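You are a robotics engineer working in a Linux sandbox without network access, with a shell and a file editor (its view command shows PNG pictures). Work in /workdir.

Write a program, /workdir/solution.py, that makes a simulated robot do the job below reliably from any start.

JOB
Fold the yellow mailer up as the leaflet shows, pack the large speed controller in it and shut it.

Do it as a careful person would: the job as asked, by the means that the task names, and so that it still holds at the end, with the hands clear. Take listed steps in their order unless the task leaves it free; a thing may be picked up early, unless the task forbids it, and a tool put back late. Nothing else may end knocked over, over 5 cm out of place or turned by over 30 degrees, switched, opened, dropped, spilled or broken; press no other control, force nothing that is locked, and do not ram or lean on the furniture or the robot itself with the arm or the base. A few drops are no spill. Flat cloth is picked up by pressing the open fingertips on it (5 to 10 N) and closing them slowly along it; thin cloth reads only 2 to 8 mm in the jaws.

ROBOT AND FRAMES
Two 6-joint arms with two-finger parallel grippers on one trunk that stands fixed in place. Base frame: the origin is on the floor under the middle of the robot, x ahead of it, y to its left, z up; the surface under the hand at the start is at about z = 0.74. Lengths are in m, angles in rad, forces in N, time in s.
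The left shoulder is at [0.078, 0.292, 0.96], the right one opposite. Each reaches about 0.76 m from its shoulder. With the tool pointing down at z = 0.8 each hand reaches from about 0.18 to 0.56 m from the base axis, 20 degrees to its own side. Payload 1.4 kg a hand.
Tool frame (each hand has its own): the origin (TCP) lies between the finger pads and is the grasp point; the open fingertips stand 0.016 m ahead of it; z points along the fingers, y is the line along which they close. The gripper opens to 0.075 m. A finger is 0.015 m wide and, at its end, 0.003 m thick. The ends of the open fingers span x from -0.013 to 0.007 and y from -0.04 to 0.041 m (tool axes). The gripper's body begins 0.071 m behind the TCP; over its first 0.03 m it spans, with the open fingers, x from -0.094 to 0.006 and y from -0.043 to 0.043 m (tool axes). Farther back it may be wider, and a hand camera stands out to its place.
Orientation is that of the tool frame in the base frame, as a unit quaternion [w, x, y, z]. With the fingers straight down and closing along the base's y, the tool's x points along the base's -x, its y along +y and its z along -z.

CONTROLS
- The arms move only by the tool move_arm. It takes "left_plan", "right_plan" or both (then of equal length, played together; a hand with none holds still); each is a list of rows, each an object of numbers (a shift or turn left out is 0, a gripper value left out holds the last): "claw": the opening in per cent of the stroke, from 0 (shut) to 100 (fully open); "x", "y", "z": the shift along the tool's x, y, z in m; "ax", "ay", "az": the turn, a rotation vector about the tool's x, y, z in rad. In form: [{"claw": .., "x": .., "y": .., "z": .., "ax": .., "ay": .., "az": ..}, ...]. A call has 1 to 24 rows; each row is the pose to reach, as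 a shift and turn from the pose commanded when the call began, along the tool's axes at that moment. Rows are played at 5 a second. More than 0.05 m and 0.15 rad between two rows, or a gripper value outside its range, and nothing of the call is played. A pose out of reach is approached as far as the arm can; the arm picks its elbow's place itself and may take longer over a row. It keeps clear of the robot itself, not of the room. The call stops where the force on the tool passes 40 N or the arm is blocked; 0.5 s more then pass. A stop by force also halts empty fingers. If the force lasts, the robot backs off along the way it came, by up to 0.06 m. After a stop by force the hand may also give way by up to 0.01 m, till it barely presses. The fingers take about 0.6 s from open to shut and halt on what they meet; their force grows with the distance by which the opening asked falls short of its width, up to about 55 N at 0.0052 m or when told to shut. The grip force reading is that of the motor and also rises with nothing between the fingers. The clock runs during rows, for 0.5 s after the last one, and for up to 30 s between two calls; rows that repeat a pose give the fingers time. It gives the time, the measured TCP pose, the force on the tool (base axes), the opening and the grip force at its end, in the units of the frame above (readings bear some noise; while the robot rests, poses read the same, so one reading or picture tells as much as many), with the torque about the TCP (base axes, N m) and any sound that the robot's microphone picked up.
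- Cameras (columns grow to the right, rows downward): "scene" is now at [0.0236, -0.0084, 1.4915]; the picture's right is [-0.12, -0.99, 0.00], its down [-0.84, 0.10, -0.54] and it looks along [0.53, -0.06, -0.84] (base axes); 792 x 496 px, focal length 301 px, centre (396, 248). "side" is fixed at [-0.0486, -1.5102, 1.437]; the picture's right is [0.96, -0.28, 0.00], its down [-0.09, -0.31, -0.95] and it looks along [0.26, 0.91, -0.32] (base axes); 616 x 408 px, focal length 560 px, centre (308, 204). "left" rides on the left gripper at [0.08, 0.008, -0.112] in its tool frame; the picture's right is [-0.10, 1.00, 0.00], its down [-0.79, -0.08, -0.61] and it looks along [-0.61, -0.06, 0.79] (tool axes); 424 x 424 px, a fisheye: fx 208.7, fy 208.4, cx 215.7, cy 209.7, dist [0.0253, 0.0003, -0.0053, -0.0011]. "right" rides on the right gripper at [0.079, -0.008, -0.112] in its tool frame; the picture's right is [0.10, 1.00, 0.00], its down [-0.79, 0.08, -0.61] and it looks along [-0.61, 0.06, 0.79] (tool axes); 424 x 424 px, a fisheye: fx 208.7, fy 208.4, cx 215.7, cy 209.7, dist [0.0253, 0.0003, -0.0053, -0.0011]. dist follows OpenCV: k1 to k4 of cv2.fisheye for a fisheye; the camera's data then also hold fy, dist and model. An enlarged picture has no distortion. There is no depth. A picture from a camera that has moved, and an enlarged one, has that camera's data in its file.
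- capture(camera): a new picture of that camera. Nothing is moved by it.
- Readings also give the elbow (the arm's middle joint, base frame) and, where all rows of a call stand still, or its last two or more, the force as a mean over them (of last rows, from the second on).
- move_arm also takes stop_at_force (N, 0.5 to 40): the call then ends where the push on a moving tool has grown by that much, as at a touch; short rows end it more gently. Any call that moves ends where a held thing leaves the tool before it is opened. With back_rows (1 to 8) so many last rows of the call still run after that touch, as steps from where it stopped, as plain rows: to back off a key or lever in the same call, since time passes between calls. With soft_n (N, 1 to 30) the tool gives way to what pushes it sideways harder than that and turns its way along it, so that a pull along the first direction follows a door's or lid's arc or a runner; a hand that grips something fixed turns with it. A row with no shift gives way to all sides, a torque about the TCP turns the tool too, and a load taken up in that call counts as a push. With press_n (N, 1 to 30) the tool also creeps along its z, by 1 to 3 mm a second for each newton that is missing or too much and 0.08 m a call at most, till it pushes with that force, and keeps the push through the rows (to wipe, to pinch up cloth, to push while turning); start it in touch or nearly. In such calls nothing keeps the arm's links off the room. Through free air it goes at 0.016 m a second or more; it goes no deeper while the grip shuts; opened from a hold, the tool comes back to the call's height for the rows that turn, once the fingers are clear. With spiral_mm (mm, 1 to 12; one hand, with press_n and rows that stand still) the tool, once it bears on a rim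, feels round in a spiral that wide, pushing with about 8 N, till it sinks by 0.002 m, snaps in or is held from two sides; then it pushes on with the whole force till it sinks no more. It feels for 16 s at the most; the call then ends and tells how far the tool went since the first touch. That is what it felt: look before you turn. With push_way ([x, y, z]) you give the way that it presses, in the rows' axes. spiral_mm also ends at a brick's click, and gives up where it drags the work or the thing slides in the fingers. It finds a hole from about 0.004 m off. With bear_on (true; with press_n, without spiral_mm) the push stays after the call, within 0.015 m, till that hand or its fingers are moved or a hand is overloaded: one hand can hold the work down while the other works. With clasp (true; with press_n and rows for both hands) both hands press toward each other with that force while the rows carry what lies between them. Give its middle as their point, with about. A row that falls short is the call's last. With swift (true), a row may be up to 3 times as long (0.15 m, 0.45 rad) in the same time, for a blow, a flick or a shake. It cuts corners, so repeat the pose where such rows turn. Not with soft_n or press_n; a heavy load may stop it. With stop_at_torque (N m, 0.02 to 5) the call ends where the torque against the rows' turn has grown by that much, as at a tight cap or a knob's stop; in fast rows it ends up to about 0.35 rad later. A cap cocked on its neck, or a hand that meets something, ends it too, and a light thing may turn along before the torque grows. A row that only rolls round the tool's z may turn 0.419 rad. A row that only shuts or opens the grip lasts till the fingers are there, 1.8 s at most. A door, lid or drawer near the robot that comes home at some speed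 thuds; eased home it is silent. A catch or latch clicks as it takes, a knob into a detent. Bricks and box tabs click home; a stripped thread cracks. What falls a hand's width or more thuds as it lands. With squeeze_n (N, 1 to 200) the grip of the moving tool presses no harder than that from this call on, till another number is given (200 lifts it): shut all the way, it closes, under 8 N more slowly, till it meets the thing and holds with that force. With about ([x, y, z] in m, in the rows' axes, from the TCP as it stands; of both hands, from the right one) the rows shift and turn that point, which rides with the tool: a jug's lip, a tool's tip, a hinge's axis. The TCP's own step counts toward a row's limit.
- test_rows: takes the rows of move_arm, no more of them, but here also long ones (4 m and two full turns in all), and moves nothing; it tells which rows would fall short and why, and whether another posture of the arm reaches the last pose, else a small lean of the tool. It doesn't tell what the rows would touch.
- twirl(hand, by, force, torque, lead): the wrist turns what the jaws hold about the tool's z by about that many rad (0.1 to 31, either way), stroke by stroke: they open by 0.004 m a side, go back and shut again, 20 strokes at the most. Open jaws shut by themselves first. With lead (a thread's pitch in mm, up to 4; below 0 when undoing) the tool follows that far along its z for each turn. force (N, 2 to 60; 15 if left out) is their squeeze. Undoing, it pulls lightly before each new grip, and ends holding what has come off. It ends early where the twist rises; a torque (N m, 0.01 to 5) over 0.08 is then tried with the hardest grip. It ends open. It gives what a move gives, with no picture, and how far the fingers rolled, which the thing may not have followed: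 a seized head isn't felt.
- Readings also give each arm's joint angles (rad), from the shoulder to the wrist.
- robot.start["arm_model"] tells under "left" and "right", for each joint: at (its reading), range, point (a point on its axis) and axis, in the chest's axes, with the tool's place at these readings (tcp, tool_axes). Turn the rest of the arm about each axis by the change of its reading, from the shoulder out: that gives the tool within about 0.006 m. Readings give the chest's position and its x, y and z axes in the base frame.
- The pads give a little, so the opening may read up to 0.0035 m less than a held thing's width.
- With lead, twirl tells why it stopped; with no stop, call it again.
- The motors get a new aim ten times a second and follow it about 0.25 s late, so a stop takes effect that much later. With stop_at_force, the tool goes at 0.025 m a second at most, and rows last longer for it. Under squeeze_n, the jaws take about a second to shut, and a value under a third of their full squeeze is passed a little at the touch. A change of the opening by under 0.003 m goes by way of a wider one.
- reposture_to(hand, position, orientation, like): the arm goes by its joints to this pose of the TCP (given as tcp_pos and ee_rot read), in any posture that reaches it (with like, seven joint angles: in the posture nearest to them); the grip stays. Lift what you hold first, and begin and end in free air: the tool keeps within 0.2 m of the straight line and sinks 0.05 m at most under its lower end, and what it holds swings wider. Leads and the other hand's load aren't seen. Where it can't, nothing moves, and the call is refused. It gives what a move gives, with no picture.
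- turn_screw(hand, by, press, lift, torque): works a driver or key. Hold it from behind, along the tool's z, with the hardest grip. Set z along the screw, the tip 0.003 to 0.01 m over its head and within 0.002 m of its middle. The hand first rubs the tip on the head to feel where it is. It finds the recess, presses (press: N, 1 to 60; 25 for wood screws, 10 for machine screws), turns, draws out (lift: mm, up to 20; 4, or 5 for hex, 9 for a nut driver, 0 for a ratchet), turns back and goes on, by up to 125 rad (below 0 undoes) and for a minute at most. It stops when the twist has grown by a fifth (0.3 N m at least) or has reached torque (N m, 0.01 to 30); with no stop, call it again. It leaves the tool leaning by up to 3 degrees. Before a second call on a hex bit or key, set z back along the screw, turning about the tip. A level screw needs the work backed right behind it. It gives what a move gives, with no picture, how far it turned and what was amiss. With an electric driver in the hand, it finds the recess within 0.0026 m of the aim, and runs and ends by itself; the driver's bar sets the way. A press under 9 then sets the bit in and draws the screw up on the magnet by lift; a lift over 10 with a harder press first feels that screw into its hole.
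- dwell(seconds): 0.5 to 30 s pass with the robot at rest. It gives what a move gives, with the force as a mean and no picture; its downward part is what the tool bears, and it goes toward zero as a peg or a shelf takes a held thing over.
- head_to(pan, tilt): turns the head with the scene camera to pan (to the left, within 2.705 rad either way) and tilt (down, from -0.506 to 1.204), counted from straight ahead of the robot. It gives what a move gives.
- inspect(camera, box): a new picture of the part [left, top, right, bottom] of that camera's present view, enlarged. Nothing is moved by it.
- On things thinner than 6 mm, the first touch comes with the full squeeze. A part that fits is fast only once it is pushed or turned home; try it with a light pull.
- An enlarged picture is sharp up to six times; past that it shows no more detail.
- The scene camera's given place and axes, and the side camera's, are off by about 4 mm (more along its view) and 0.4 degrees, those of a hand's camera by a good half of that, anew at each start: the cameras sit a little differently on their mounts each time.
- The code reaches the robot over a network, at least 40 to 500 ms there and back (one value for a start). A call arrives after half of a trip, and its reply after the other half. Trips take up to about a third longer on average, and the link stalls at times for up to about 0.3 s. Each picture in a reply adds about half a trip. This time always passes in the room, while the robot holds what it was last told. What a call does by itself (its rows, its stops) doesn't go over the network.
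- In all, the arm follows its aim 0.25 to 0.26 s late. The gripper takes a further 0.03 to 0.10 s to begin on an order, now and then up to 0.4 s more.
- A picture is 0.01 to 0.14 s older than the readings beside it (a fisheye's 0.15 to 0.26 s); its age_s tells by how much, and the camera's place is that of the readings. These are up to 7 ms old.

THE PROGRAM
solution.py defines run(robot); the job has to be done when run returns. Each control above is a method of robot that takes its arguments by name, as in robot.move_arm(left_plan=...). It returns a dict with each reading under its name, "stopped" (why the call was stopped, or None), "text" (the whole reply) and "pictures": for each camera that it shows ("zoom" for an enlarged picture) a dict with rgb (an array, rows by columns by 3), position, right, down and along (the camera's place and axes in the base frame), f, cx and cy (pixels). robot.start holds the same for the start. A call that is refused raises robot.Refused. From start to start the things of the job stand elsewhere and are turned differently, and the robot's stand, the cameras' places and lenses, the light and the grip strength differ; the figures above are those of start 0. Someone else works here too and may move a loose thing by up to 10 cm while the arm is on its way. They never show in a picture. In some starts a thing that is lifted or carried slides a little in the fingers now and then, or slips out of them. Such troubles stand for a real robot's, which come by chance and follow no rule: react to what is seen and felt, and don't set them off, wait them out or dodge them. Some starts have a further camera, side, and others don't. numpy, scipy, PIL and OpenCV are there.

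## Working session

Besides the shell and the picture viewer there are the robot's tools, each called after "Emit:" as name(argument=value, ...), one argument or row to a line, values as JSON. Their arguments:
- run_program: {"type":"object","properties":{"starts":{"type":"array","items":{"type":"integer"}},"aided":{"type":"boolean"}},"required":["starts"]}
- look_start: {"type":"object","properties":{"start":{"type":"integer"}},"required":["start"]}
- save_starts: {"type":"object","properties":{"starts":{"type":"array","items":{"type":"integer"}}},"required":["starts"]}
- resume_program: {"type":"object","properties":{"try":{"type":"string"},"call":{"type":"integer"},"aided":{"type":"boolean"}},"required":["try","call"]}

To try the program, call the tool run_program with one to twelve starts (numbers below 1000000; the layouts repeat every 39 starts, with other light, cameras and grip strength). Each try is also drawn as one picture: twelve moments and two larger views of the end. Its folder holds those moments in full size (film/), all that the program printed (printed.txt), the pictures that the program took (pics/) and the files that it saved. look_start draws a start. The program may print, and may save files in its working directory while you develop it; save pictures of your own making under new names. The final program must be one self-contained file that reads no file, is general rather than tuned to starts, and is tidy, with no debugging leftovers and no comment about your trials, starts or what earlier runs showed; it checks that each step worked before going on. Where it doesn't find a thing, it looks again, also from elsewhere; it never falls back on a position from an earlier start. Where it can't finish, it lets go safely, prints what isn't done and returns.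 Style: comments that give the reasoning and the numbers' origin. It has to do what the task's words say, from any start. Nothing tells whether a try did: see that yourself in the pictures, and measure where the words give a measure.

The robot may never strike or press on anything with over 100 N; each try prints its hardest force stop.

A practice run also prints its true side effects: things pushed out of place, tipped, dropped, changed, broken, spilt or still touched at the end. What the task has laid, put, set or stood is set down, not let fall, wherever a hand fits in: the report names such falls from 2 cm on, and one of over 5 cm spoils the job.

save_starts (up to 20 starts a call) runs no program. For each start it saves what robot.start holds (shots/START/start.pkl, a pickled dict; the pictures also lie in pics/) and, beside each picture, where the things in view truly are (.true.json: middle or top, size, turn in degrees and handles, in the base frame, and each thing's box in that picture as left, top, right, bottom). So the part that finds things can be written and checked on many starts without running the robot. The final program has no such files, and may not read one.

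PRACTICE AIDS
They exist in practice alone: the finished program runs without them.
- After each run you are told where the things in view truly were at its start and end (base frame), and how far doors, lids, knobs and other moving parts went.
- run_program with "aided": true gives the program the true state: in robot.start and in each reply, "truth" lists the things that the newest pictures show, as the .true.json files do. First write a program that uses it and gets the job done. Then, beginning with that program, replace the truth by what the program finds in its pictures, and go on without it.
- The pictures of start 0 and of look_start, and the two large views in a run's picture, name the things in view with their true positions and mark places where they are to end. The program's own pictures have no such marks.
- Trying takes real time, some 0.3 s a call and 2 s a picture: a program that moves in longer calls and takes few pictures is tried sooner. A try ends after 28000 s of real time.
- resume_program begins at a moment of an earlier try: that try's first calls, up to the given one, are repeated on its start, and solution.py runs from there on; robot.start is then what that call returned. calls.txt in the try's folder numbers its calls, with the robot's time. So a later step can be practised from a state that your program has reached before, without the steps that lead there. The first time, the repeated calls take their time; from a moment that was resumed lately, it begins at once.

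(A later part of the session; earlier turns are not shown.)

View /workdir/view/a.png

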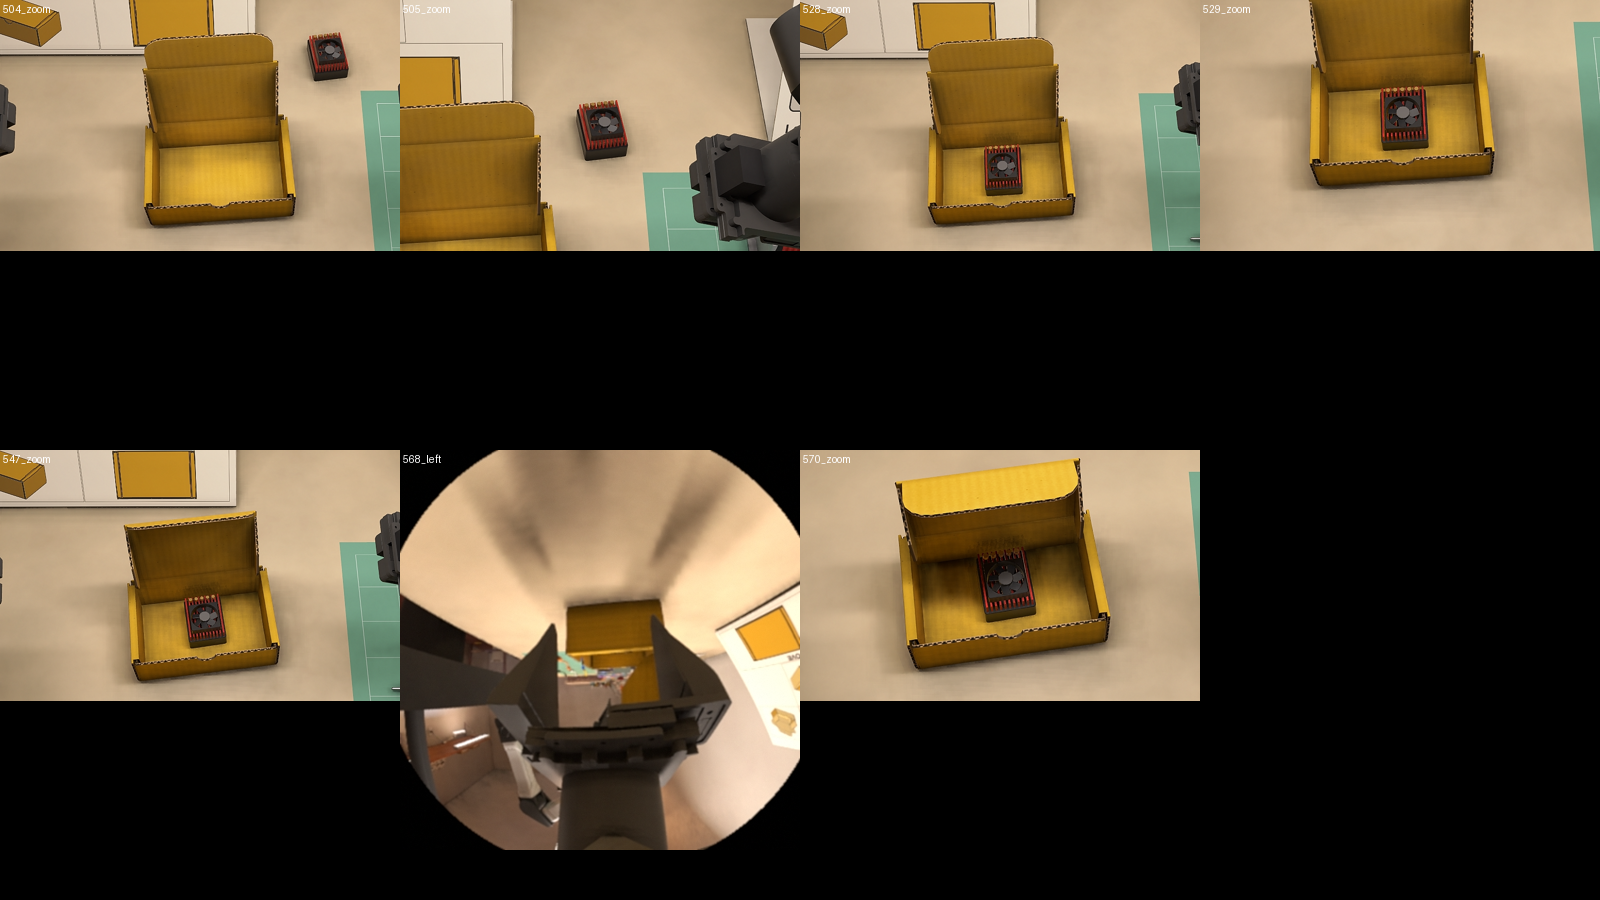

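View /workdir/view/ends.png

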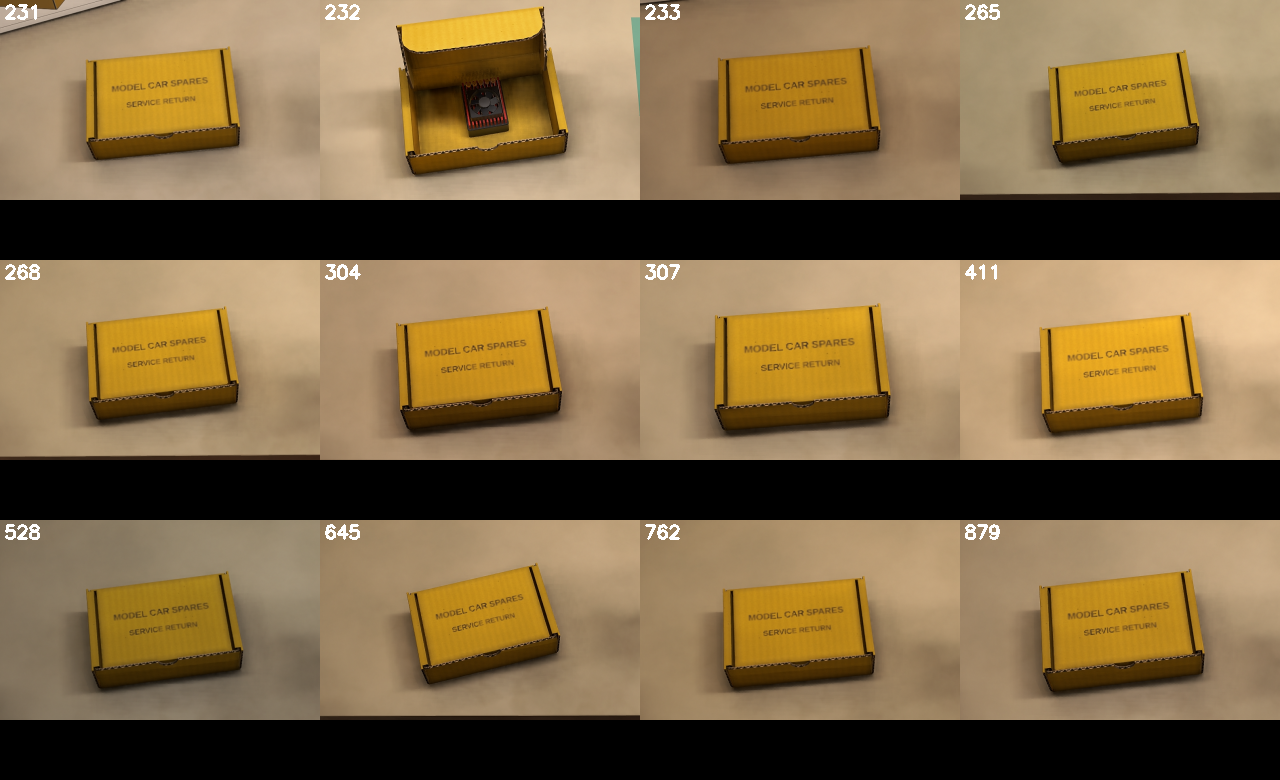

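```bash
cd /workdir && sed -n 1,42p src/50_steps.py && sed -n 385,640p src/50_steps.py
```

```text
# ---------------------------------------------------------------- folding
#
# Lengths are in mm in the mailer's frame, with x toward the side of the hand that works.
# A crease yields at about 0.2 N m per 100 mm and springs back to about 0.6 of the angle it was
# bent to, so a fold that is to stay at 90 degrees is bent to 150.  The arms give way sideways
# by some 6 mm per newton, so each path names the force that its crease should take.

def polar(hinge, out, radius, angle, off=0):
    """A point of a panel that lay flat toward out and is folded up by angle; off lies outside."""
    return hinge + turn(np.cross(out, Z), angle) @ (radius * out - off * Z)


def inward(out, angle):
    """The way that folds such a panel further."""
    return turn(np.cross(out, Z), angle) @ Z


def back_hinge(angle):
    """Where along its crease the back wall is pushed at this angle."""
    return np.array([np.interp(angle, (90, 125), (48, 25)), 51.5, 1.5])


def back_axes(angle):
    """How the hand that pushes it leans, to keep clear of the lid and within reach."""
    return hand(270, np.interp(angle, (100, 135), (45, 20)), np.interp(angle, (20, 70), (-20, 0)))


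def on_lid(lid, radius, off=0):
    """A point of the lid in front of the backstop, with the lid so many degrees from upright."""
    return polar((-15, 51.5, 54.4), Y, radius, 90 + lid, off)


def tilted(toward_robot, outward):
    """A hand that closes along y, turned about the lid's crease."""
    return turn(X, toward_robot) @ hand(360, outward)


class Folder(Mover):
    """The steps of the leaflet."""

        self.ensure(f"lock the {h} wall", is_locked, step, look, 4)

    def fold_wing(self, h):
        """Sweep a wing round with one finger while the other passes behind the lid; then pinch."""
        def axes(angle):
            return (turn(Z, np.interp(angle, (0, 90), (6, 0)))
                    @ hand(np.interp(angle, (45, 120), (350, 360)), 60))

        def sweep(angle):
            along, outside = (turn(Z, -angle) @ axis for axis in (X, Y))
            return self.at(h, (72.2, 54, 92) + 33 * along + 5 * outside, axes(angle),
                           np.interp(angle, (0, 90, 135), (38, 49, 38)),
                           -outside * np.interp(angle, (-15, 15, 90), (0, 4, 4.5)), finger=-Y)

        def pinch(gap, force=0, x=50):
            return self.at(h, (x, 57, 92), axes(135), gap, -force * X, finger=Y)

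        def step():
            holder = self.at(OTHER[h], (40, -8, 6), hand(360, 22, -16))
            self.swing(self.beside(holder, (80, -40, 80)))
            self.press(22, holder, above=55)
            self.swing(self.beside(sweep(-30), 35 * X))
            self.move(80, self.beside(sweep(-30), 4 * X), free=True)
            self.folds[name] = 93
            self.work(40, [sweep(angle) for angle in range(-15, 136, 15)], 0.5)
            self.move(20, [pinch(28, 2.5), pinch(22, 1.5), pinch(16, 1), pinch(next(gaps))])
            self.wait(2)
            self.move(40, [pinch(30), pinch(45), pinch(55), pinch(55, x=110)])
            self.lift(OTHER[h], by=70)
            self.ready()
        name, gaps = h + " wing", iter((11, 9, 7))
        self.ensure(f"fold the {name}", lambda: self.folds[name] > 85, step,
                    lambda: self.see(angles(name, -15, 120)))

    def pack(self):
        def is_inside():
            x, y, _ = self.place.to_own(self.controller.origin)
            return abs(x) < 35 and -8 < y < 45      # which leaves wings and flap their way down

        def step():
            if self.controller.near(self.place, 90, 180):
                self.swing(self.at("right", (0, -70, 100), hand(270, 0, -30), 60))
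            else:
                self.clear_controller([], [self.place])
            # At this lean the hand fits between the front wall and the upright lid.
            R = hand(270, 0, -self.pick_controller([30]))
            # Low over the table, over the side wall in front of the wing, and in.
            way = [(150, -15, 30), (145, -38, 84), (0, -38, 84)]
            if not self.controller.near(self.place, 90, 180):
                self.move(90, [self.at("right", p, R) for p in way + [(0, -4, 72)]])
            self.settle("right")
            self.set_controller_down(self.at("right", (0, -4, 13), R))
            self.move(120, [self.at("right", (x, -70, 100), R, 60) for x in (0, 150)])
            self.ready("right")

        def look():
            self.see()
            self.find_controller()
        self.find_controller()
        self.ensure("pack the speed controller", is_inside, step, look, 4)

    def way_behind(self):
        """Round the box's left corner, with the wrist kept away from what stands behind it."""
        return [self.at("left", (178, 75, 65), hand(270, 50, -12)),
                self.at("left", (28, 78, 25), hand(270, 50, -4))]

    def plant_backstop(self):
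        """Stand the left fingers on the table behind the box, which is too light to stay put."""
        stop, (far, near) = self.at("left", (8, 61, 5), hand(270, 50, 1)), self.way_behind()
        self.swing(far)
        self.move(100, [near, stop.but(6 * Z)], free=True)
        self.settle("left")
        self.move(15, [stop.but(push=-force * Z) for force in (0, 6, 12)])

    def clear_backstop(self):
        self.lift("left", by=8)
        self.move(100, self.way_behind()[::-1])
        self.ready()

    def fold_flap(self):
        """Take the tuck flap between the fingers and turn it forward about its crease.

        It is bent no further than the tuck needs, since its spring is what holds the lid shut.
        """
        def goal(angle, gap, effort=0, radius=7):
            crease = (-15, np.interp(angle, (25, 80), (58, 68)), 154)
            return self.at("right", polar(crease, Y, radius, 90 + angle), tilted(angle, 38), gap,
                           1.5 * effort * (Y - Z))

        def step():
            self.plant_backstop()
            self.swing(self.beside(goal(8, 50), (100, 0, 40)))
            self.move(80, [self.beside(goal(8, 50), (20, 0, 30)), goal(8, 50)], free=True)
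            self.move(60, [goal(8, gap) for gap in (40, 30, 22, 15, 10, 6)])
            self.folds["flap"] = 45
            top = max([70] + [a for a in range(74, 87, 4) if self.reach(goal(a, 0)) is not None])
            self.move(70, [goal(25, 4.5, 0.5)] + [goal(angle, 4.5, 1) for angle in (40, 55, top)])
            self.wait(2)
            self.move(70, [goal(55, 6, 0.5), goal(44, 12)])
            self.grip("right", 25)
            self.move(70, goal(44, 25, radius=75))
            self.move(120, self.beside(goal(44, 25, radius=75), (130, -30, 0)))
            self.clear_backstop()
        self.ensure("fold the tuck flap", lambda: self.folds["flap"] > 33, step,
                    lambda: self.see(angles("lid", -12, 45), angles("flap", 0, 70)))

    def straddle(self, lid, flap, gap=48, inward_force=0, closing_force=0, off=0):
        """The lower finger on the flap; at last, the upper one laps 12 mm over the lid's edge.

        The flap's angle depends on how near to the lid's hinge it is pushed.  A fingertip would
        slip down a steep flap, so at first the finger lies nearly level, across the flap's edge.
        """
        tilt = np.interp(lid + flap, (82, 100, 117, 135, 176), (76, 42, 12, 21, 62))
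        edge = polar(on_lid(lid, 99.6), Y, 47.5, 90 + lid + flap)
        p = polar(edge, Y, -17.5, 90 + max(lid + flap, tilt + 8),
                  off + np.interp(lid + flap, (85, 120), (4.5, 3)))
        to_hinge = unit(on_lid(0, 0) - p)
        return self.at("right", p, tilted(tilt, 24), gap,
                       inward_force * to_hinge + closing_force * np.cross(to_hinge, X), finger=-Y)

    def felt_lid(self):
        """The lid's angle, from where the upper finger lies on it."""
        _, y, z = self.tips("right", finger=Y) - on_lid(0, 0)
        return np.degrees(np.arctan2(-y, z - 2))

    def on_top(self, lid, radius=72, gap=50, tilt=0, down=0):
        """The rear finger on the lid, the other in front of the box."""
        return self.at("right", on_lid(lid, radius, 3), tilted(tilt, 24), gap, -down * Z, finger=Y)

    def tuck(self):
        """Draw the lid down by its flap, and steer the flap's edge inside the front wall."""
        def steer(lid, flap, gap, force, closing=1.4):
            """Go on, and give by how many mm the flap is short of its bend."""
            goal = self.straddle(lid, flap, gap, force, closing)
            self.move(30, goal.but(goal.R @ lead))
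            lag = (goal.p - self.arms["right"].pose()[0]) / MM
            if np.linalg.norm(lag) > 20:
                raise Failed("the lid does not come down")
            lead[:] += 0.6 * lag @ goal.R       # card differs in stiffness
            from_hinge = (self.tips("right", finger=-Y) - on_lid(0, 0))[1:]
            return np.hypot(*from_hinge) - np.hypot(*from_hinge + (lag @ self.place.R)[1:])

        def slide_back(mm):
            self.place = Place(*self.place.to_base(mm * Y)[:2], self.place.yaw)
        rest, bent = self.folds["back"] + self.folds["lid"] - 90, self.folds["flap"]
        # The box will slide till it meets the backstop, whose fingertips are then at y = 59.4.
        lead, slack = np.zeros(3), self.tips("left")[1] - 59.4
        slide_back(min(slack, 0))
        self.swing(self.beside(self.straddle(rest, bent, off=25), (130, 0, 0)))
        self.move(100, [self.straddle(rest, bent, off=off) for off in (25, 10)], free=True)
        self.settle("right", within=2)
        self.move(30, [self.straddle(rest, bent), self.straddle(rest + 2, bent + 10, 48, 1, 0.5)])
        # From 45 degrees on, the upper finger keeps the lid from rising.
        for lid, flap, gap, force in ((7, 72, 48, 2), (12, 86, 48, 2.8), (22, 94, 48, 3.2),
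                                      (36, 98, 39, 3.2), (46, 104, 31, 3.2), (53, 108, 29, 3.2)):
            if lid > 45:
                slide_back(max(slack, 0) / 2)
            if flap > bent + 12:
                short = steer(max(lid, min(1.4 * rest + 7, 53)), flap, gap, force)
        # The flap's edge passes the wall's top with the lid at 64 degrees, and is inside it if
        # bent by over 104; a millimetre at the finger makes two degrees.
        for _ in range(3):
            if short > 0.8:
                short = steer(53, 108, 29, 3.2)
        for closing in (2.2, 3, 4, 5):      # the wings rub on the side walls
            if self.felt_lid() < 70:
                steer(73, 106, 29, 3.2, closing)
        # Tipping the hand upright takes the lower finger off the flap and out of the way.
        self.move(30, [self.on_top(self.felt_lid(), *stage)
                       for stage in ((80, 27, 45, 2), (77, 33, 20, 2), (72, 50, 0, 3))])

    def seen_lid(self):
        """The lid's angle from upright, if that is over 60 degrees.

        From above, a lid that is ajar hides the gap; so a hand's camera looks across the top.
        """
        self.swing(self.at("left", (135, -15, 45), hand(360, 40), STROKE))
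        picture = self.hand_picture("left")
        self.ready("left")

        def is_card(lid, x):
            points = self.place.to_base([on_lid(lid, r, 1.5) + x * X for r in range(70, 96, 5)])
            return is_yellow(picture.sample(picture.project(points)[None])).mean() >= 0.5
        # An open lid shows by its near wing; else its far edge is where the card ends.
        if any(is_card(lid, -55) and is_card(lid + 5, -55) for lid in range(0, 51, 5)):
            return None
        return next((lid for lid in range(90, 60, -1) if not is_card(lid, 87)), None)

    def shut(self):
        def step():
            self.plant_backstop()
            if self.folds["lid"] < 68:
                self.tuck()
            else:               # its flap is in, but it has risen again
                self.swing(self.beside(self.on_top(70), 40 * Z))
            self.move(30, self.on_top(92, 68, 70, -8, 10))
            self.wait(20)       # so long does the lid's crease go on setting
            self.lift("right", by=40)
            self.move(120, self.beside(self.arms["right"].goal, (130, -30, 10)))
            # The tuck draws the front wall out a little: push it home, opposite the backstop.
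            self.square_wall("right", "front", x=-8)
            self.clear_backstop()

        def look():
            lid = self.seen_lid()
            if lid:
                self.folds.update(lid=lid, flap=178 - lid)
                self.see()
                self.folds["lid"] = lid
            else:
                self.folds.update(lid=45, flap=60)
                self.see([{"lid": lid, "flap": flap}
                          for lid in range(-6, 59, 4) for flap in range(30, 100, 8)])
        self.ensure("shut the lid", lambda: self.folds["lid"] > 85, step, look, 4)

    def do_job(self):
        self.survey()
        back, front, rest = self.stations()
        self.lay_out(back, [front, rest])
        self.loosen_back()
        for h in HANDS:
            self.loosen(h)
        self.lift_back()
        self.shift(front)
        self.raise_front(front)
        self.shift(back)
        self.fold_back()
        self.shift(rest)
        for fold in (self.fold_ears, self.fold_side, self.fold_wing):
            self.find_controller()
            self.clear_controller([], [self.place])
            for h in ("right", "left"):
                fold(h)
        self.pack()
        self.fold_flap()
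        self.shut()
        self.park()
```

```bash
cd /workdir && cat src/30_mailer.py && sed -n 1,230p src/40_job.py
```

```text
# ---------------------------------------------------------------- the folding mailer

def panel_table():
    """Each panel's parent, its direction and hinge distance from the middle, and its shape."""
    def both_x(half):
        return half + [(-x, y) for x, y in half[::-1]]

    def both_y(half):
        return half + [(x, -y) for x, y in half[::-1]]
    panels = {
        # The floor's own "fold" is its tipping backward under the weight of the lid.
        "floor": (None, -Y, -51.5, both_x([(83.3, -51.5), (83.3, 51.5)])),
        "front": ("floor", -Y, 51.5, both_x([(5.3, -95), (10.7, -104.4), (80, -104.4),
                                             (80, -51.5)])),
        "back": ("floor", Y, 51.5, both_x([(80, 51.5), (80, 104.4)])),
        "lid": ("back", Y, 104.4, both_x([(72.2, 104.4), (72.2, 204)])),
        "flap": ("lid", Y, 204, both_x([(67.3, 204), *HALF_OUTLINE[-5:]]))}
    ear = [(80, 55), (123.2, 55), (126.9, 58.7), (126.9, 86.9), (102.5, 100.8), (80, 102.8)]
    for side, s in (("left", -1), ("right", 1)):
        for name, parent, hinge, shape in (
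                ("front ear", "front", 80, [(x, -y) for x, y in ear[::-1]]),
                ("back ear", "back", 80, ear),
                ("outer", "floor", 83.3, both_y([(83.3, -51.5), (89, -52.9), (136.3, -52.9)])),
                ("top", side + " outer", 136.3, both_y([(136.3, -48.6), (143.1, -48.6)])),
                ("inner", side + " top", 143.1, both_y([(143.1, -48.6), (193.7, -45.7)])),
                ("wing", "lid", 72.2, HALF_OUTLINE[-16:-7])):
            panels[f"{side} {name}"] = parent, s * X, hinge, [(s * x, y) for x, y in shape[::s]]
    return panels


PANELS = panel_table()


def panel_frames(angles):
    """For each panel the (R, t) that takes its flat points to where the folds put them."""
    frames = {}
    for name, (parent, out, hinge, _) in PANELS.items():
        R, t = frames.get(parent, (np.eye(3), np.zeros(3)))
        fold, pivot = turn(np.cross(out, Z), angles.get(name, 0)), out * hinge + Z * CARD / 2
        frames[name] = R @ fold, t + R @ (pivot - fold @ pivot)
    return frames


def panel_corners(folds):
    """The corners of each panel in the mailer's frame."""
    return [np.array([(x, y, CARD / 2) for x, y in PANELS[name][3]]) @ R.T + t
            for name, (R, t) in panel_frames(folds).items()]


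def panel_map():
    """Which panel lies at each mm of the flat blank (offset by 300), or -1."""
    labels = np.full((601, 601), -1, np.int16)
    for index, (*_, shape) in enumerate(PANELS.values()):
        cv2.fillPoly(labels, [np.int32((np.array(shape)[:, ::-1] + 300) * 16)], index, shift=4)
    return labels


def edge_samples():
    """Flat points every 4 mm round all panels: their panel, place, normal, and if cut."""
    samples = []
    for index, (*_, shape) in enumerate(PANELS.values()):
        corners = np.array([(x, y, CARD / 2) for x, y in shape])
        for a, b in zip(corners, np.roll(corners, -1, axis=0)):
            count, out = round(np.linalg.norm(b - a) / 4), np.cross(unit(b - a), Z)
            for p in a + np.outer(np.arange(count) + 0.5, b - a) / count:
                cut = cv2.pointPolygonTest(OUTLINE, tuple((p + 1.5 * out)[:2]), False) < 0
                samples.append((index, p, out, cut))
    return [np.array(column) for column in zip(*samples)]


PANEL_MAP = panel_map()
EDGE_PANEL, EDGE_POINTS, EDGE_NORMALS, EDGE_CUT = edge_samples()


class MailerView:
    """The mailer at a supposed place and with supposed folds, held against a picture."""

    def __init__(self, picture, place, folds):
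        self.picture, self.place, self.folds = picture, place, folds
        self.eye = place.to_own(picture.p)
        self.R, self.t = (np.array(part) for part in zip(*panel_frames(folds).values()))
        R = self.R[EDGE_PANEL]
        middle = np.einsum("nij,nj->ni", R, EDGE_POINTS) + self.t[EDGE_PANEL]
        self.out = np.einsum("nij,nj->ni", R, EDGE_NORMALS)
        self.along = np.cross(R[:, :, 2], self.out)
        self.sight = unit(self.eye - middle)
        self.facing = np.sum(R[:, :, 2] * self.sight, axis=1)
        # Edges lie on the face that shows; seen edge-on, on the inner one, with card beyond it.
        self.face = np.tanh(30 * (self.facing + 0.15))[:, None]
        self.points = middle + R[:, :, 2] * CARD / 2 * self.face
        self.pixels = self.project(self.points)
        self.scale = picture.focal[0] / np.linalg.norm(self.eye)    # pixels per mm

    def project(self, points):
        return self.picture.project(self.place.to_base(points))

    def card_before(self, points):
        """How far in front of each point its ray first meets card (-inf where it meets none)."""
        flat = np.einsum("pji,npj->npi", self.R, points[:, None] - self.t)
        rays = np.einsum("pji,nj->npi", self.R, self.sight)
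        ahead = (CARD / 2 - flat[..., 2]) / rays[..., 2]
        met = np.int32(np.clip(flat + rays * ahead[..., None] + 300.5, 0, 600))
        on_panel = PANEL_MAP[met[..., 0], met[..., 1]] == np.arange(len(PANELS))
        return np.where(on_panel, ahead, -np.inf).max(axis=1)

    def edges(self, reach):
        """Look across each edge that should show, reach mm each way, for where yellow ends.

        An edge shows against the background, or against other card if its dark cut side faces
        the camera.  Gives those samples, their weights, how clearly each was found (0 to 1),
        the pixels found and the directions looked along.
        """
        across = unit(np.cross(self.along, self.sight)) * np.sign(self.face)
        free = np.isinf(self.card_before(self.points + 4 * across))
        dark = EDGE_CUT & (np.sum(self.out * self.sight, axis=1) > 0.35)
        seen = np.flatnonzero((dark | free & (self.facing * self.face[:, 0] > 0.08))
                              & (self.card_before(self.points - 1.5 * across) < 1))
        weights = np.linalg.norm(np.cross(self.along, self.sight)[seen], axis=1)
        pixels = self.pixels[seen]
        out = unit(self.project((self.points + across)[seen]) - pixels)
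        steps = np.arange(-reach - 3, reach + 3.1, 0.25)
        grid = pixels[:, None] + self.scale * steps[:, None] * out[:, None]
        aside = self.scale * (out[:, ::-1] * [1, -1])[:, None]
        rgb = np.mean([self.picture.sample(grid + mm * aside) for mm in (-2, 0, 2)], axis=0)
        # Green less 1.25 times blue is about nil on the table and on anything dark.
        yellow = gaussian_filter1d(np.maximum(rgb[..., 1] - 1.25 * rgb[..., 2], 0), 2, axis=1)
        inside, outside = np.roll(yellow, 6, 1), np.roll(yellow, -6, 1)
        drop = np.roll(yellow, 1, 1) - np.roll(yellow, -1, 1)
        steepest = (drop >= np.roll(drop, 1, 1)) & (drop > np.roll(drop, -1, 1))
        clear = np.clip(2.5 * (inside - outside) / (inside + 8) - 0.4, 0, 1)
        clear *= steepest * np.roll(is_yellow(rgb), 7, 1) * (np.abs(steps) <= reach)
        best = (clear * (1 - 0.5 * np.abs(steps) / reach)).argmax(axis=1)
        rows = np.arange(len(seen))
        return seen, weights, clear[rows, best], grid[rows, best], out

    def unevenness(self):
        """The area (mm2) that belies this view: each panel should be card of one even shade."""
        step = max(1, round(2 * self.scale))
        shades = self.picture.shades(step)
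        rows, cols = np.ogrid[:shades.shape[0], :shades.shape[1]]
        across, down = ((step * index - centre) / focal for index, centre, focal
                        in zip((cols, rows), self.picture.centre, self.picture.focal))
        nearest, labels = np.zeros(shades.shape), np.zeros(shades.shape, int)
        for label, (corners, R) in enumerate(zip(panel_corners(self.folds), self.R), start=1):
            inside = cv2.fillPoly(np.zeros(shades.shape, np.uint8),
                                  [np.int32(self.project(corners) * 16 / step)], 1, shift=4)
            a, b, c = self.place.R @ R[:, 2] @ self.picture.R / ((corners[0] - self.eye) @ R[:, 2])
            nearness = inside * (a * across + b * down + c)     # one over the depth
            labels[nearness > nearest], nearest = label, np.maximum(nearest, nearness)
        means = (np.bincount(labels.ravel(), shades.ravel()) + 1) \
            / (np.bincount(labels.ravel(), shades.ravel() > 0) + 1)
        means[0] = 0
        odd = np.interp(np.abs(shades - means[labels]), (0.12, 0.45), (0, 1))    # shadows are less
        odd[(labels == 0) & (shades < 0.97)] = 0    # the card tints its own shadow yellow
        return odd.sum() * (step / self.scale) ** 2

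    def score(self, reach):
        """Edges that are found count for this view; missing ones and uneven shades against it."""
        _, weights, clear, _, _ = self.edges(reach)
        return weights @ (clear - 0.5) - self.unevenness() / 10

    def share_found(self):
        _, weights, clear, _, _ = self.edges(1.5)
        return np.average(clear > 0.3, weights=weights)

    def refined(self, doubts, reaches):
        """The view that fits the edges best, with each fold free by about doubts[name] degrees."""
        def view(x):
            changed = {name: self.folds[name] + by for name, by in zip(doubts, x[3:])}
            place = Place(*(self.place.origin[:2] + x[:2] * MM), self.place.yaw + x[2])
            return MailerView(self.picture, place, {**self.folds, **changed})
        x = np.zeros(3 + len(doubts))
        prior = np.diag(3.0 / np.r_[30, 30, 10, list(doubts.values())]) ** 2
        for reach in reaches:
            now = view(x)
            seen, weights, clear, pixels, out = now.edges(reach)
            miss = np.sum((pixels - now.pixels[seen]) * out, axis=1) / now.scale
            J = np.array([np.sum((view(x + step).pixels - now.pixels)[seen] * out, axis=1)
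                          for step in 0.1 * np.eye(len(x))]).T * 10 / now.scale
            step = np.zeros(len(x))
            for spread in reach * np.array([1, 0.5, 0.3, 0.2, 0.2]):    # drops stray edges
                W = weights * clear / (1 + ((miss - J @ step) / spread) ** 2) ** 2
                step = np.linalg.solve(J.T * W @ J + prior, J.T * W @ miss - prior @ x)
            x += step
        return view(x)

    def best_of(self, choices):
        """The best view among these choices of changed folds; a change needs evidence."""
        def merit(view):
            change = max(abs(view.folds[name] - angle) for name, angle in self.folds.items())
            return view.score(2.5) - min(change / 2, 20)
        views = [MailerView(self.picture, self.place, {**self.folds, **c}) for c in choices]
        return max([self] + views, key=merit)


def fit_mailer(picture, place, folds, doubts, choices):
    """Find the mailer near where it was, folded about as expected or as one of the choices."""
    _, found = match_silhouette(picture, is_yellow, panel_corners(folds), place,
                                place.yaw + np.arange(-24, 25, 3), 80, 3)
    views = [MailerView(picture, start, folds).refined(doubts, (12, 8, 5, 3))
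             for start in (place, found)]
    view = max(views, key=lambda view: view.score(1.5))
    for _ in range(2):
        for group in choices:
            view = view.best_of(group)
        view = view.refined(doubts, (5, 3, 2))
    return view


# ---------------------------------------------------------------- looking and plain moves

def hand(bearing, outward=0, backward=0):
    """A hand's axes in the mailer's frame.

    It points down with its camera toward bearing (degrees from x: 270 is toward the robot, 360
    outward); then its body leans by so many degrees toward x and toward y.  The fingers are
    straight on the camera's side and widen by 94 mm on the other, so that side needs room.
    """
    return rot(np.radians([-backward, outward, 0])) @ turn(Z, bearing) @ np.diag([1.0, -1, -1])


def angles(name, low, high):
    """Choices for one fold, for Bench.see."""
    return [{name: angle} for angle in range(low, high + 1, 3)]


class Bench(Motion):
    """Knows where things are, and how to put the hands on them."""

    def __init__(self, robot):
        super().__init__(robot)
        self.scene = self.table = self.place = self.controller = None
        self.scene_error = np.zeros(6)
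        self.bad_grasps = 0
        self.folds = dict.fromkeys(PANELS, 0.0)

    def overview(self):
        self.scene = Picture(self.robot.capture(camera="scene")["pictures"]["scene"])
        self.scene.nudge(self.scene_error)
        return self.scene

    def close_up(self, points, margin):
        """An enlarged scene picture that holds these base-frame points."""
        pixels = self.scene.project(points)
        low = np.clip(pixels.min(axis=0) - margin, 0, self.scene.size - 20)
        high = np.clip(pixels.max(axis=0) + margin, low + 20, self.scene.size)
        reply = self.robot.inspect(camera="scene", box=[int(v) for v in (*low, *high)])
        picture = Picture(reply["pictures"]["zoom"])
        picture.nudge(self.scene_error)
        return picture

    def hand_picture(self, h):
        picture = Picture(self.robot.capture(camera=h)["pictures"][h])
        picture.p, picture.R = self.arms[h].camera_pose()
        return picture

    def spot_mailer(self):
        """The mailer's rough place, anywhere on the table."""
        return match_silhouette(self.overview(), is_yellow, panel_corners(self.folds), MIDDLE,
                                range(-180, 180, 3), 480, 5)[1]

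    def find_blank(self):
        """Find the flat blank, and correct the scene camera by it."""
        self.scene_error = np.zeros(6)
        place = self.spot_mailer()
        picture = self.close_up(place.to_base(RIM_POINTS), 12)
        p, R = picture.p, picture.R
        place, share = fit_blank(picture, place, (30, 15, 6, 3), free_camera=True)
        if share < 0.3:
            raise Failed("the flat mailer is not to be seen")
        self.place, self.scene_error = place, np.r_[picture.p - p, rotvec(picture.R @ R.T)]

    def find_controller(self):
        """Find the controller anywhere on the table; if need be, with the hands elsewhere."""
        def guesses():
            for aside in (None, 0.52, 0.3):
                if aside:
                    self.park(aside=aside)
                if self.controller:
                    yield self.controller
                yield from spot_controller(self.overview())
        for rough in guesses():
            picture = self.close_up(rough.to_base(CONTROLLER), 45)
            self.controller = fit_controller(picture, rough, 40)
            if self.controller:
                return
        raise Failed("the speed controller is not to be seen")

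    def see(self, *choices):
        """Measure the mailer's place and folds; each of choices lists folds to pick from."""
        corners = np.vstack([np.vstack(panel_corners({**self.folds, **choice}))
                             for choice in [{}] + sum(choices, [])[::5]])
        # A crease that has never been bent stays flat; a bent one is slack by some degrees.
        doubts = {name: 8 if abs(angle) > 2 else 1 for name, angle in self.folds.items()}
        doubts["floor"] = 3 if 2 < self.folds["back"] < 70 else 0.1
        for aside in (None, 0.38, 0.52):
            if aside:
                self.park(aside=aside)
                self.place = self.spot_mailer()
            picture = self.close_up(self.place.to_base(corners), 20)
            view = fit_mailer(picture, self.place, {**self.folds, "floor": 0}, doubts, choices)
            if view.share_found() > 0.4:
                self.place, self.folds = view.place, view.folds
                return
        raise Failed("the mailer is not to be seen as it should be")

    def calibrate(self, h, count):
        """Learn an arm's errors from what its camera sees of the flat blank in varied poses."""
        arm = self.arms[h]
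        arm.sightings = []
        # Over the blank, or as near to it as this arm comes with ease.
        y = min(self.place.y, 0.16) if h == "right" else np.clip(self.place.y, 0.03, 0.25)
        over = Place(np.clip(self.place.x, 0.32, 0.39), y, -90)
        for x, y, z, bearing, outward, backward in (
                (0, 60, 130, 290, 0, 0), (30, 20, 110, 340, 35, 0), (-20, 80, 90, 270, 10, -20),
                (60, 0, 90, 300, 40, 10), (0, 30, 80, 360, 0, 10), (80, 60, 90, 320, 20, -25),
                (20, 60, 80, 250, 30, 0), (0, 20, 70, 310, 10, 0), (100, 0, 80, 270, 0, -10)):
            goal = self.at(h, (x, y, z), hand(bearing, outward, backward), place=over)
            if len(arm.sightings) < count and self.reach(goal) is not None:
                self.swing(goal)
                picture = self.hand_picture(h)
                reaches = (35, 25, 14, 7, 3, 3) if len(arm.sightings) < 2 else (10, 5, 3, 3)
                if fit_camera(picture, self.place, reaches) > 100:
                    arm.learn(picture.p, picture.R)
        self.park(h)

    def at(self, h, p, R, gap=0, push=(0, 0, 0), finger=None, place=None):
        """A goal in the mailer's frame, given as for the right hand and mirrored for the left.

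        With finger, p is not between the fingertips but on the one that lies that way.
        """
        if finger is not None:
            p = p - R[:, 1] * np.sign(R[:, 1] @ finger) * gap / 2
        place, mirror = place or self.place, np.array([SIDE[h], 1, 1])
        R = mirror[:, None] * R * [1, SIDE[h], 1]
        return Goal(h, place.to_base(mirror * p), place.R @ R, gap, place.R @ (mirror * push))

    def tips(self, h, finger=(0, 0, 0)):
        """Where a hand's fingertips are, or one of them, in the terms of at."""
        (p, R), mirror = self.arms[h].pose(), np.array([SIDE[h], 1, 1])
        across = R[:, 1] @ self.place.R * mirror
        return (self.place.to_own(p) * mirror
                + across * np.sign(across @ finger) * self.arms[h].width / 2)

    def beside(self, goal, shift):
        """A goal without force, shifted from this one in the terms of at."""
        return goal.but(self.place.R @ np.multiply(shift, [SIDE[goal.hand], 1, 1]), push=(0, 0, 0))

    def park(self, *hands, aside=0.38):
        """Take the hands out of the scene camera's way; a wall stands just beyond the left one."""
        self.swing(*(Goal(h, [0.28, min(-SIDE[h] * aside, 0.38), 0.98], hand(180, -8))
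                     for h in hands or HANDS))

    def ready(self, *hands):
        """Hold the hands beside the mailer, clear of its raised lid and of the view on it."""
        self.swing(*(self.at(h, (230, -30, 120), hand(360, 25, -10)) for h in hands or HANDS))

    def press(self, force, *goals, above=45, within=5):
        """Set hands down from above, gently, and then bear down with force."""
        self.swing(*(goal.but(above * Z) for goal in goals))
        self.move(70, *(goal.but(7 * Z) for goal in goals), free=True)
        self.settle(*(goal.hand for goal in goals), within=within)
        self.move(15, *([goal.but(push=-part * force * Z) for part in (0, 0.5, 1)]
                        for goal in goals))

    def lift(self, *hands, by=50):
        """Ease off, then rise."""
        goals = [self.arms[h].goal for h in hands]
        self.move(70, *([goal.but(push=goal.push * part) for part in (0.6, 0.3, 0.1, 0)]
                        + [self.beside(goal, by * Z)] for goal in goals))

    def work(self, speed, path, brace=0.6):
        """Move one hand while the other, bearing on the mailer, takes up its sideways push."""
        held = self.arms[OTHER[path[0].hand]].goal
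        self.move(speed, path,
                  [held.but(push=[*-brace * goal.push[:2], held.push[2]]) for goal in path])

    def back_off(self):
        """After trouble: set down what is carried, let go, and draw the hands up and aside."""
        self.options = {}
        with suppress(Failed):
            self.ramp({h: (arm.reading, arm.gap) for h, arm in self.arms.items()})
        self.options = {"squeeze_n": 200}
        for h, arm in sorted(self.arms.items(), key=lambda item: -item[1].pose()[0][2]):
            now = Goal(h, *arm.pose(), arm.gap)
            if self.carrying and arm.width > 30:
                self.carrying = False
                now = now.but(p=[*now.p[:2], TABLE + 12 * MM])
                self.options["stop_at_force"] = 12
                with suppress(Failed):
                    self.move(25, now)
            gap = min(STROKE, arm.width + 45) if arm.width > 1.5 else 0
            back = -now.R[:, 2]
            for way in (90 * back, 30 * back + 50 * Z, 60 * Z, 50 * (X + Z), 30 * back, 0 * Z):
                with suppress(Failed):
                    self.move(60, [now.but(gap=gap), now.but(way, gap=gap)])
                    break
        self.carrying = False
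        self.ready() if self.folds["back"] > 20 else self.park()

    def ensure(self, what, done, step, look, tries=3):
        """Do a step and look at the outcome, again if need be, till it is done."""
        trouble = "it did not stay so"
        for _ in range(tries):
            if done():
                return
            try:
                step()
            except (Failed, self.robot.Refused) as error:
                trouble = error
                self.back_off()
            look()
        if not done():
            raise Failed(f"could not {what}: {trouble}")


# ---------------------------------------------------------------- making room

# Places on the flat blank (mm) where a fingertip has card all round, by the length of the panel.
# A panel rubs on the table at its corners: the longer it is, the worse one finger turns it.
SPOTS = [(np.array([side * x, y, 6]), length) for length, xs, ys in (
    (48, [100], (-75, 75)), (90, [92], [160]), (100, (110, 167), (-24, 0, 24)),
    (160, (18, 55), (-78, -25, 25, 78, 130, 180))) for side, x, y in product((-1, 1), xs, ys)]
# Round the mailer, the hands and their cameras come lower than the controller's top in here.
ELBOW_ROOM = np.array([(0, -200, 0), (380, -200, 0), (380, 60, 0), (300, 110, 0), (0, 110, 0)])
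# Corners of a hand's body and camera (mm, from the fingertips, in the tool's axes).
HAND_CORNERS = np.array([(x, side * y, z) for side in (-1, 1) for x, y, z in
                         ((6, 63, -78), (-94, 63, -78), (100, 20, -120), (80, 20, -152))])

# Grips on the controller: the fingertips' place from its middle toward the hand's camera and
# their height (mm), and by how many degrees the hand comes askew.  The usual grip is low on its
# base, and the wide side of the fingers covers its middle.  At full stretch the grip is higher,
# to keep the camera off the table, and deeper, so that closing fingers turn the controller square.
GRIP = (9, 10, 0)
FAR_GRIPS = [(along, 20, askew) for along in (-10, -2) for askew in (0, -15, 15)]
```

```bash
cd /workdir && cat b.sh r.sh s.sh d.sh; ls . tools dev 2>/dev/null
```

```text
#!/bin/bash
# build a development solution.py; the experiment comes on stdin
cd /workdir; cat src/*.py dev/dev.py - > solution.py; python3 -m py_compile solution.py
#!/bin/bash
# r.sh try call [TRUST] : build a solution that goes on with the job from a checkpoint
printf 'RESUME=("%s",%s);TRUST=%s\ndef experiment(j): j.do_job()\n' $1 $2 ${3:-True} | /workdir/b.sh
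python3 -c "
import pickle,lzma;C=pickle.loads(lzma.decompress(open('/workdir/runs/$1/cks.pkl','rb').read()));print('ok' if $2 in C else 'NO CHECKPOINT')"
#!/bin/bash
# s.sh try... : one-line summary of steps with retries and troubles
cd /workdir; for d in runs/$1*/; do python3 - $d <<'P'
import sys,re,itertools
L=open(sys.argv[1]+'log.txt').read().split('\n');o=[];t=''
for l in L:
    if '>>' in l: o.append((l.split('>> ')[1].replace('the ','').replace('speed controller','ctl').replace(' wall','').replace('mailer ',''),l.split()[0]))
    elif 'TROUBLE' in l or l.startswith(('EXC','DONE')): o.append(('\n   '+l.strip()[:260].replace("'",''),''))
    m=re.search(r'see t(\d+)',l);t=m[1] if m else t
s=''
for k,g in itertools.groupby(o,key=lambda x:x[0]):
    g=list(g)
    if len(g)>1 or not g[0][1]: s+='%s%s; '%(k,' x%d@%s'%(len(g),g[0][1]) if g[0][1] else '')
print(sys.argv[1][5:-1],'t'+t,s)
P
done
#!/bin/bash
# d.sh try from to [grep -v pattern]
cd /workdir; awk -v a=$2 -v b=$3 '$1>=a && $1<=b' $( (ls -d runs/*$1*/; ls -d runs/$1/ 2>/dev/null) | tail -1)detail.txt | grep -v "${4:-press\|ready\|lift\|park}" | sed -E 's/\.[0-9]([],])/\1/g; s/\[ +/[/g; s/ +/ /g; s/ -?0 t0 / /; s/:[0-9]*([0-9][0-9][0-9]) /\1 /; s/ g0//' | cut -c1-170
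.:
__pycache__
b.sh
d.sh
dev
exp
l.sh
old
pics
r.sh
runs
s.sh
shots
solution.py
src
start0
tables
tools
view

dev:
dev.py

tools:
bw.py
cal6.py
cal6b.py
cal6c.py
dry.py
ed.py
ends.py
env.py
geom.py
lib.py
load6.py
lt.py
montage.py
outline.py
plan.py
pre.py
reach.py
rect.py
show.py
spots.py
t_ctl.py
t_ctl2.py
t_ctl3.py
t_see.py
t_table.py
tk.py
tk2.py
tops.py
```

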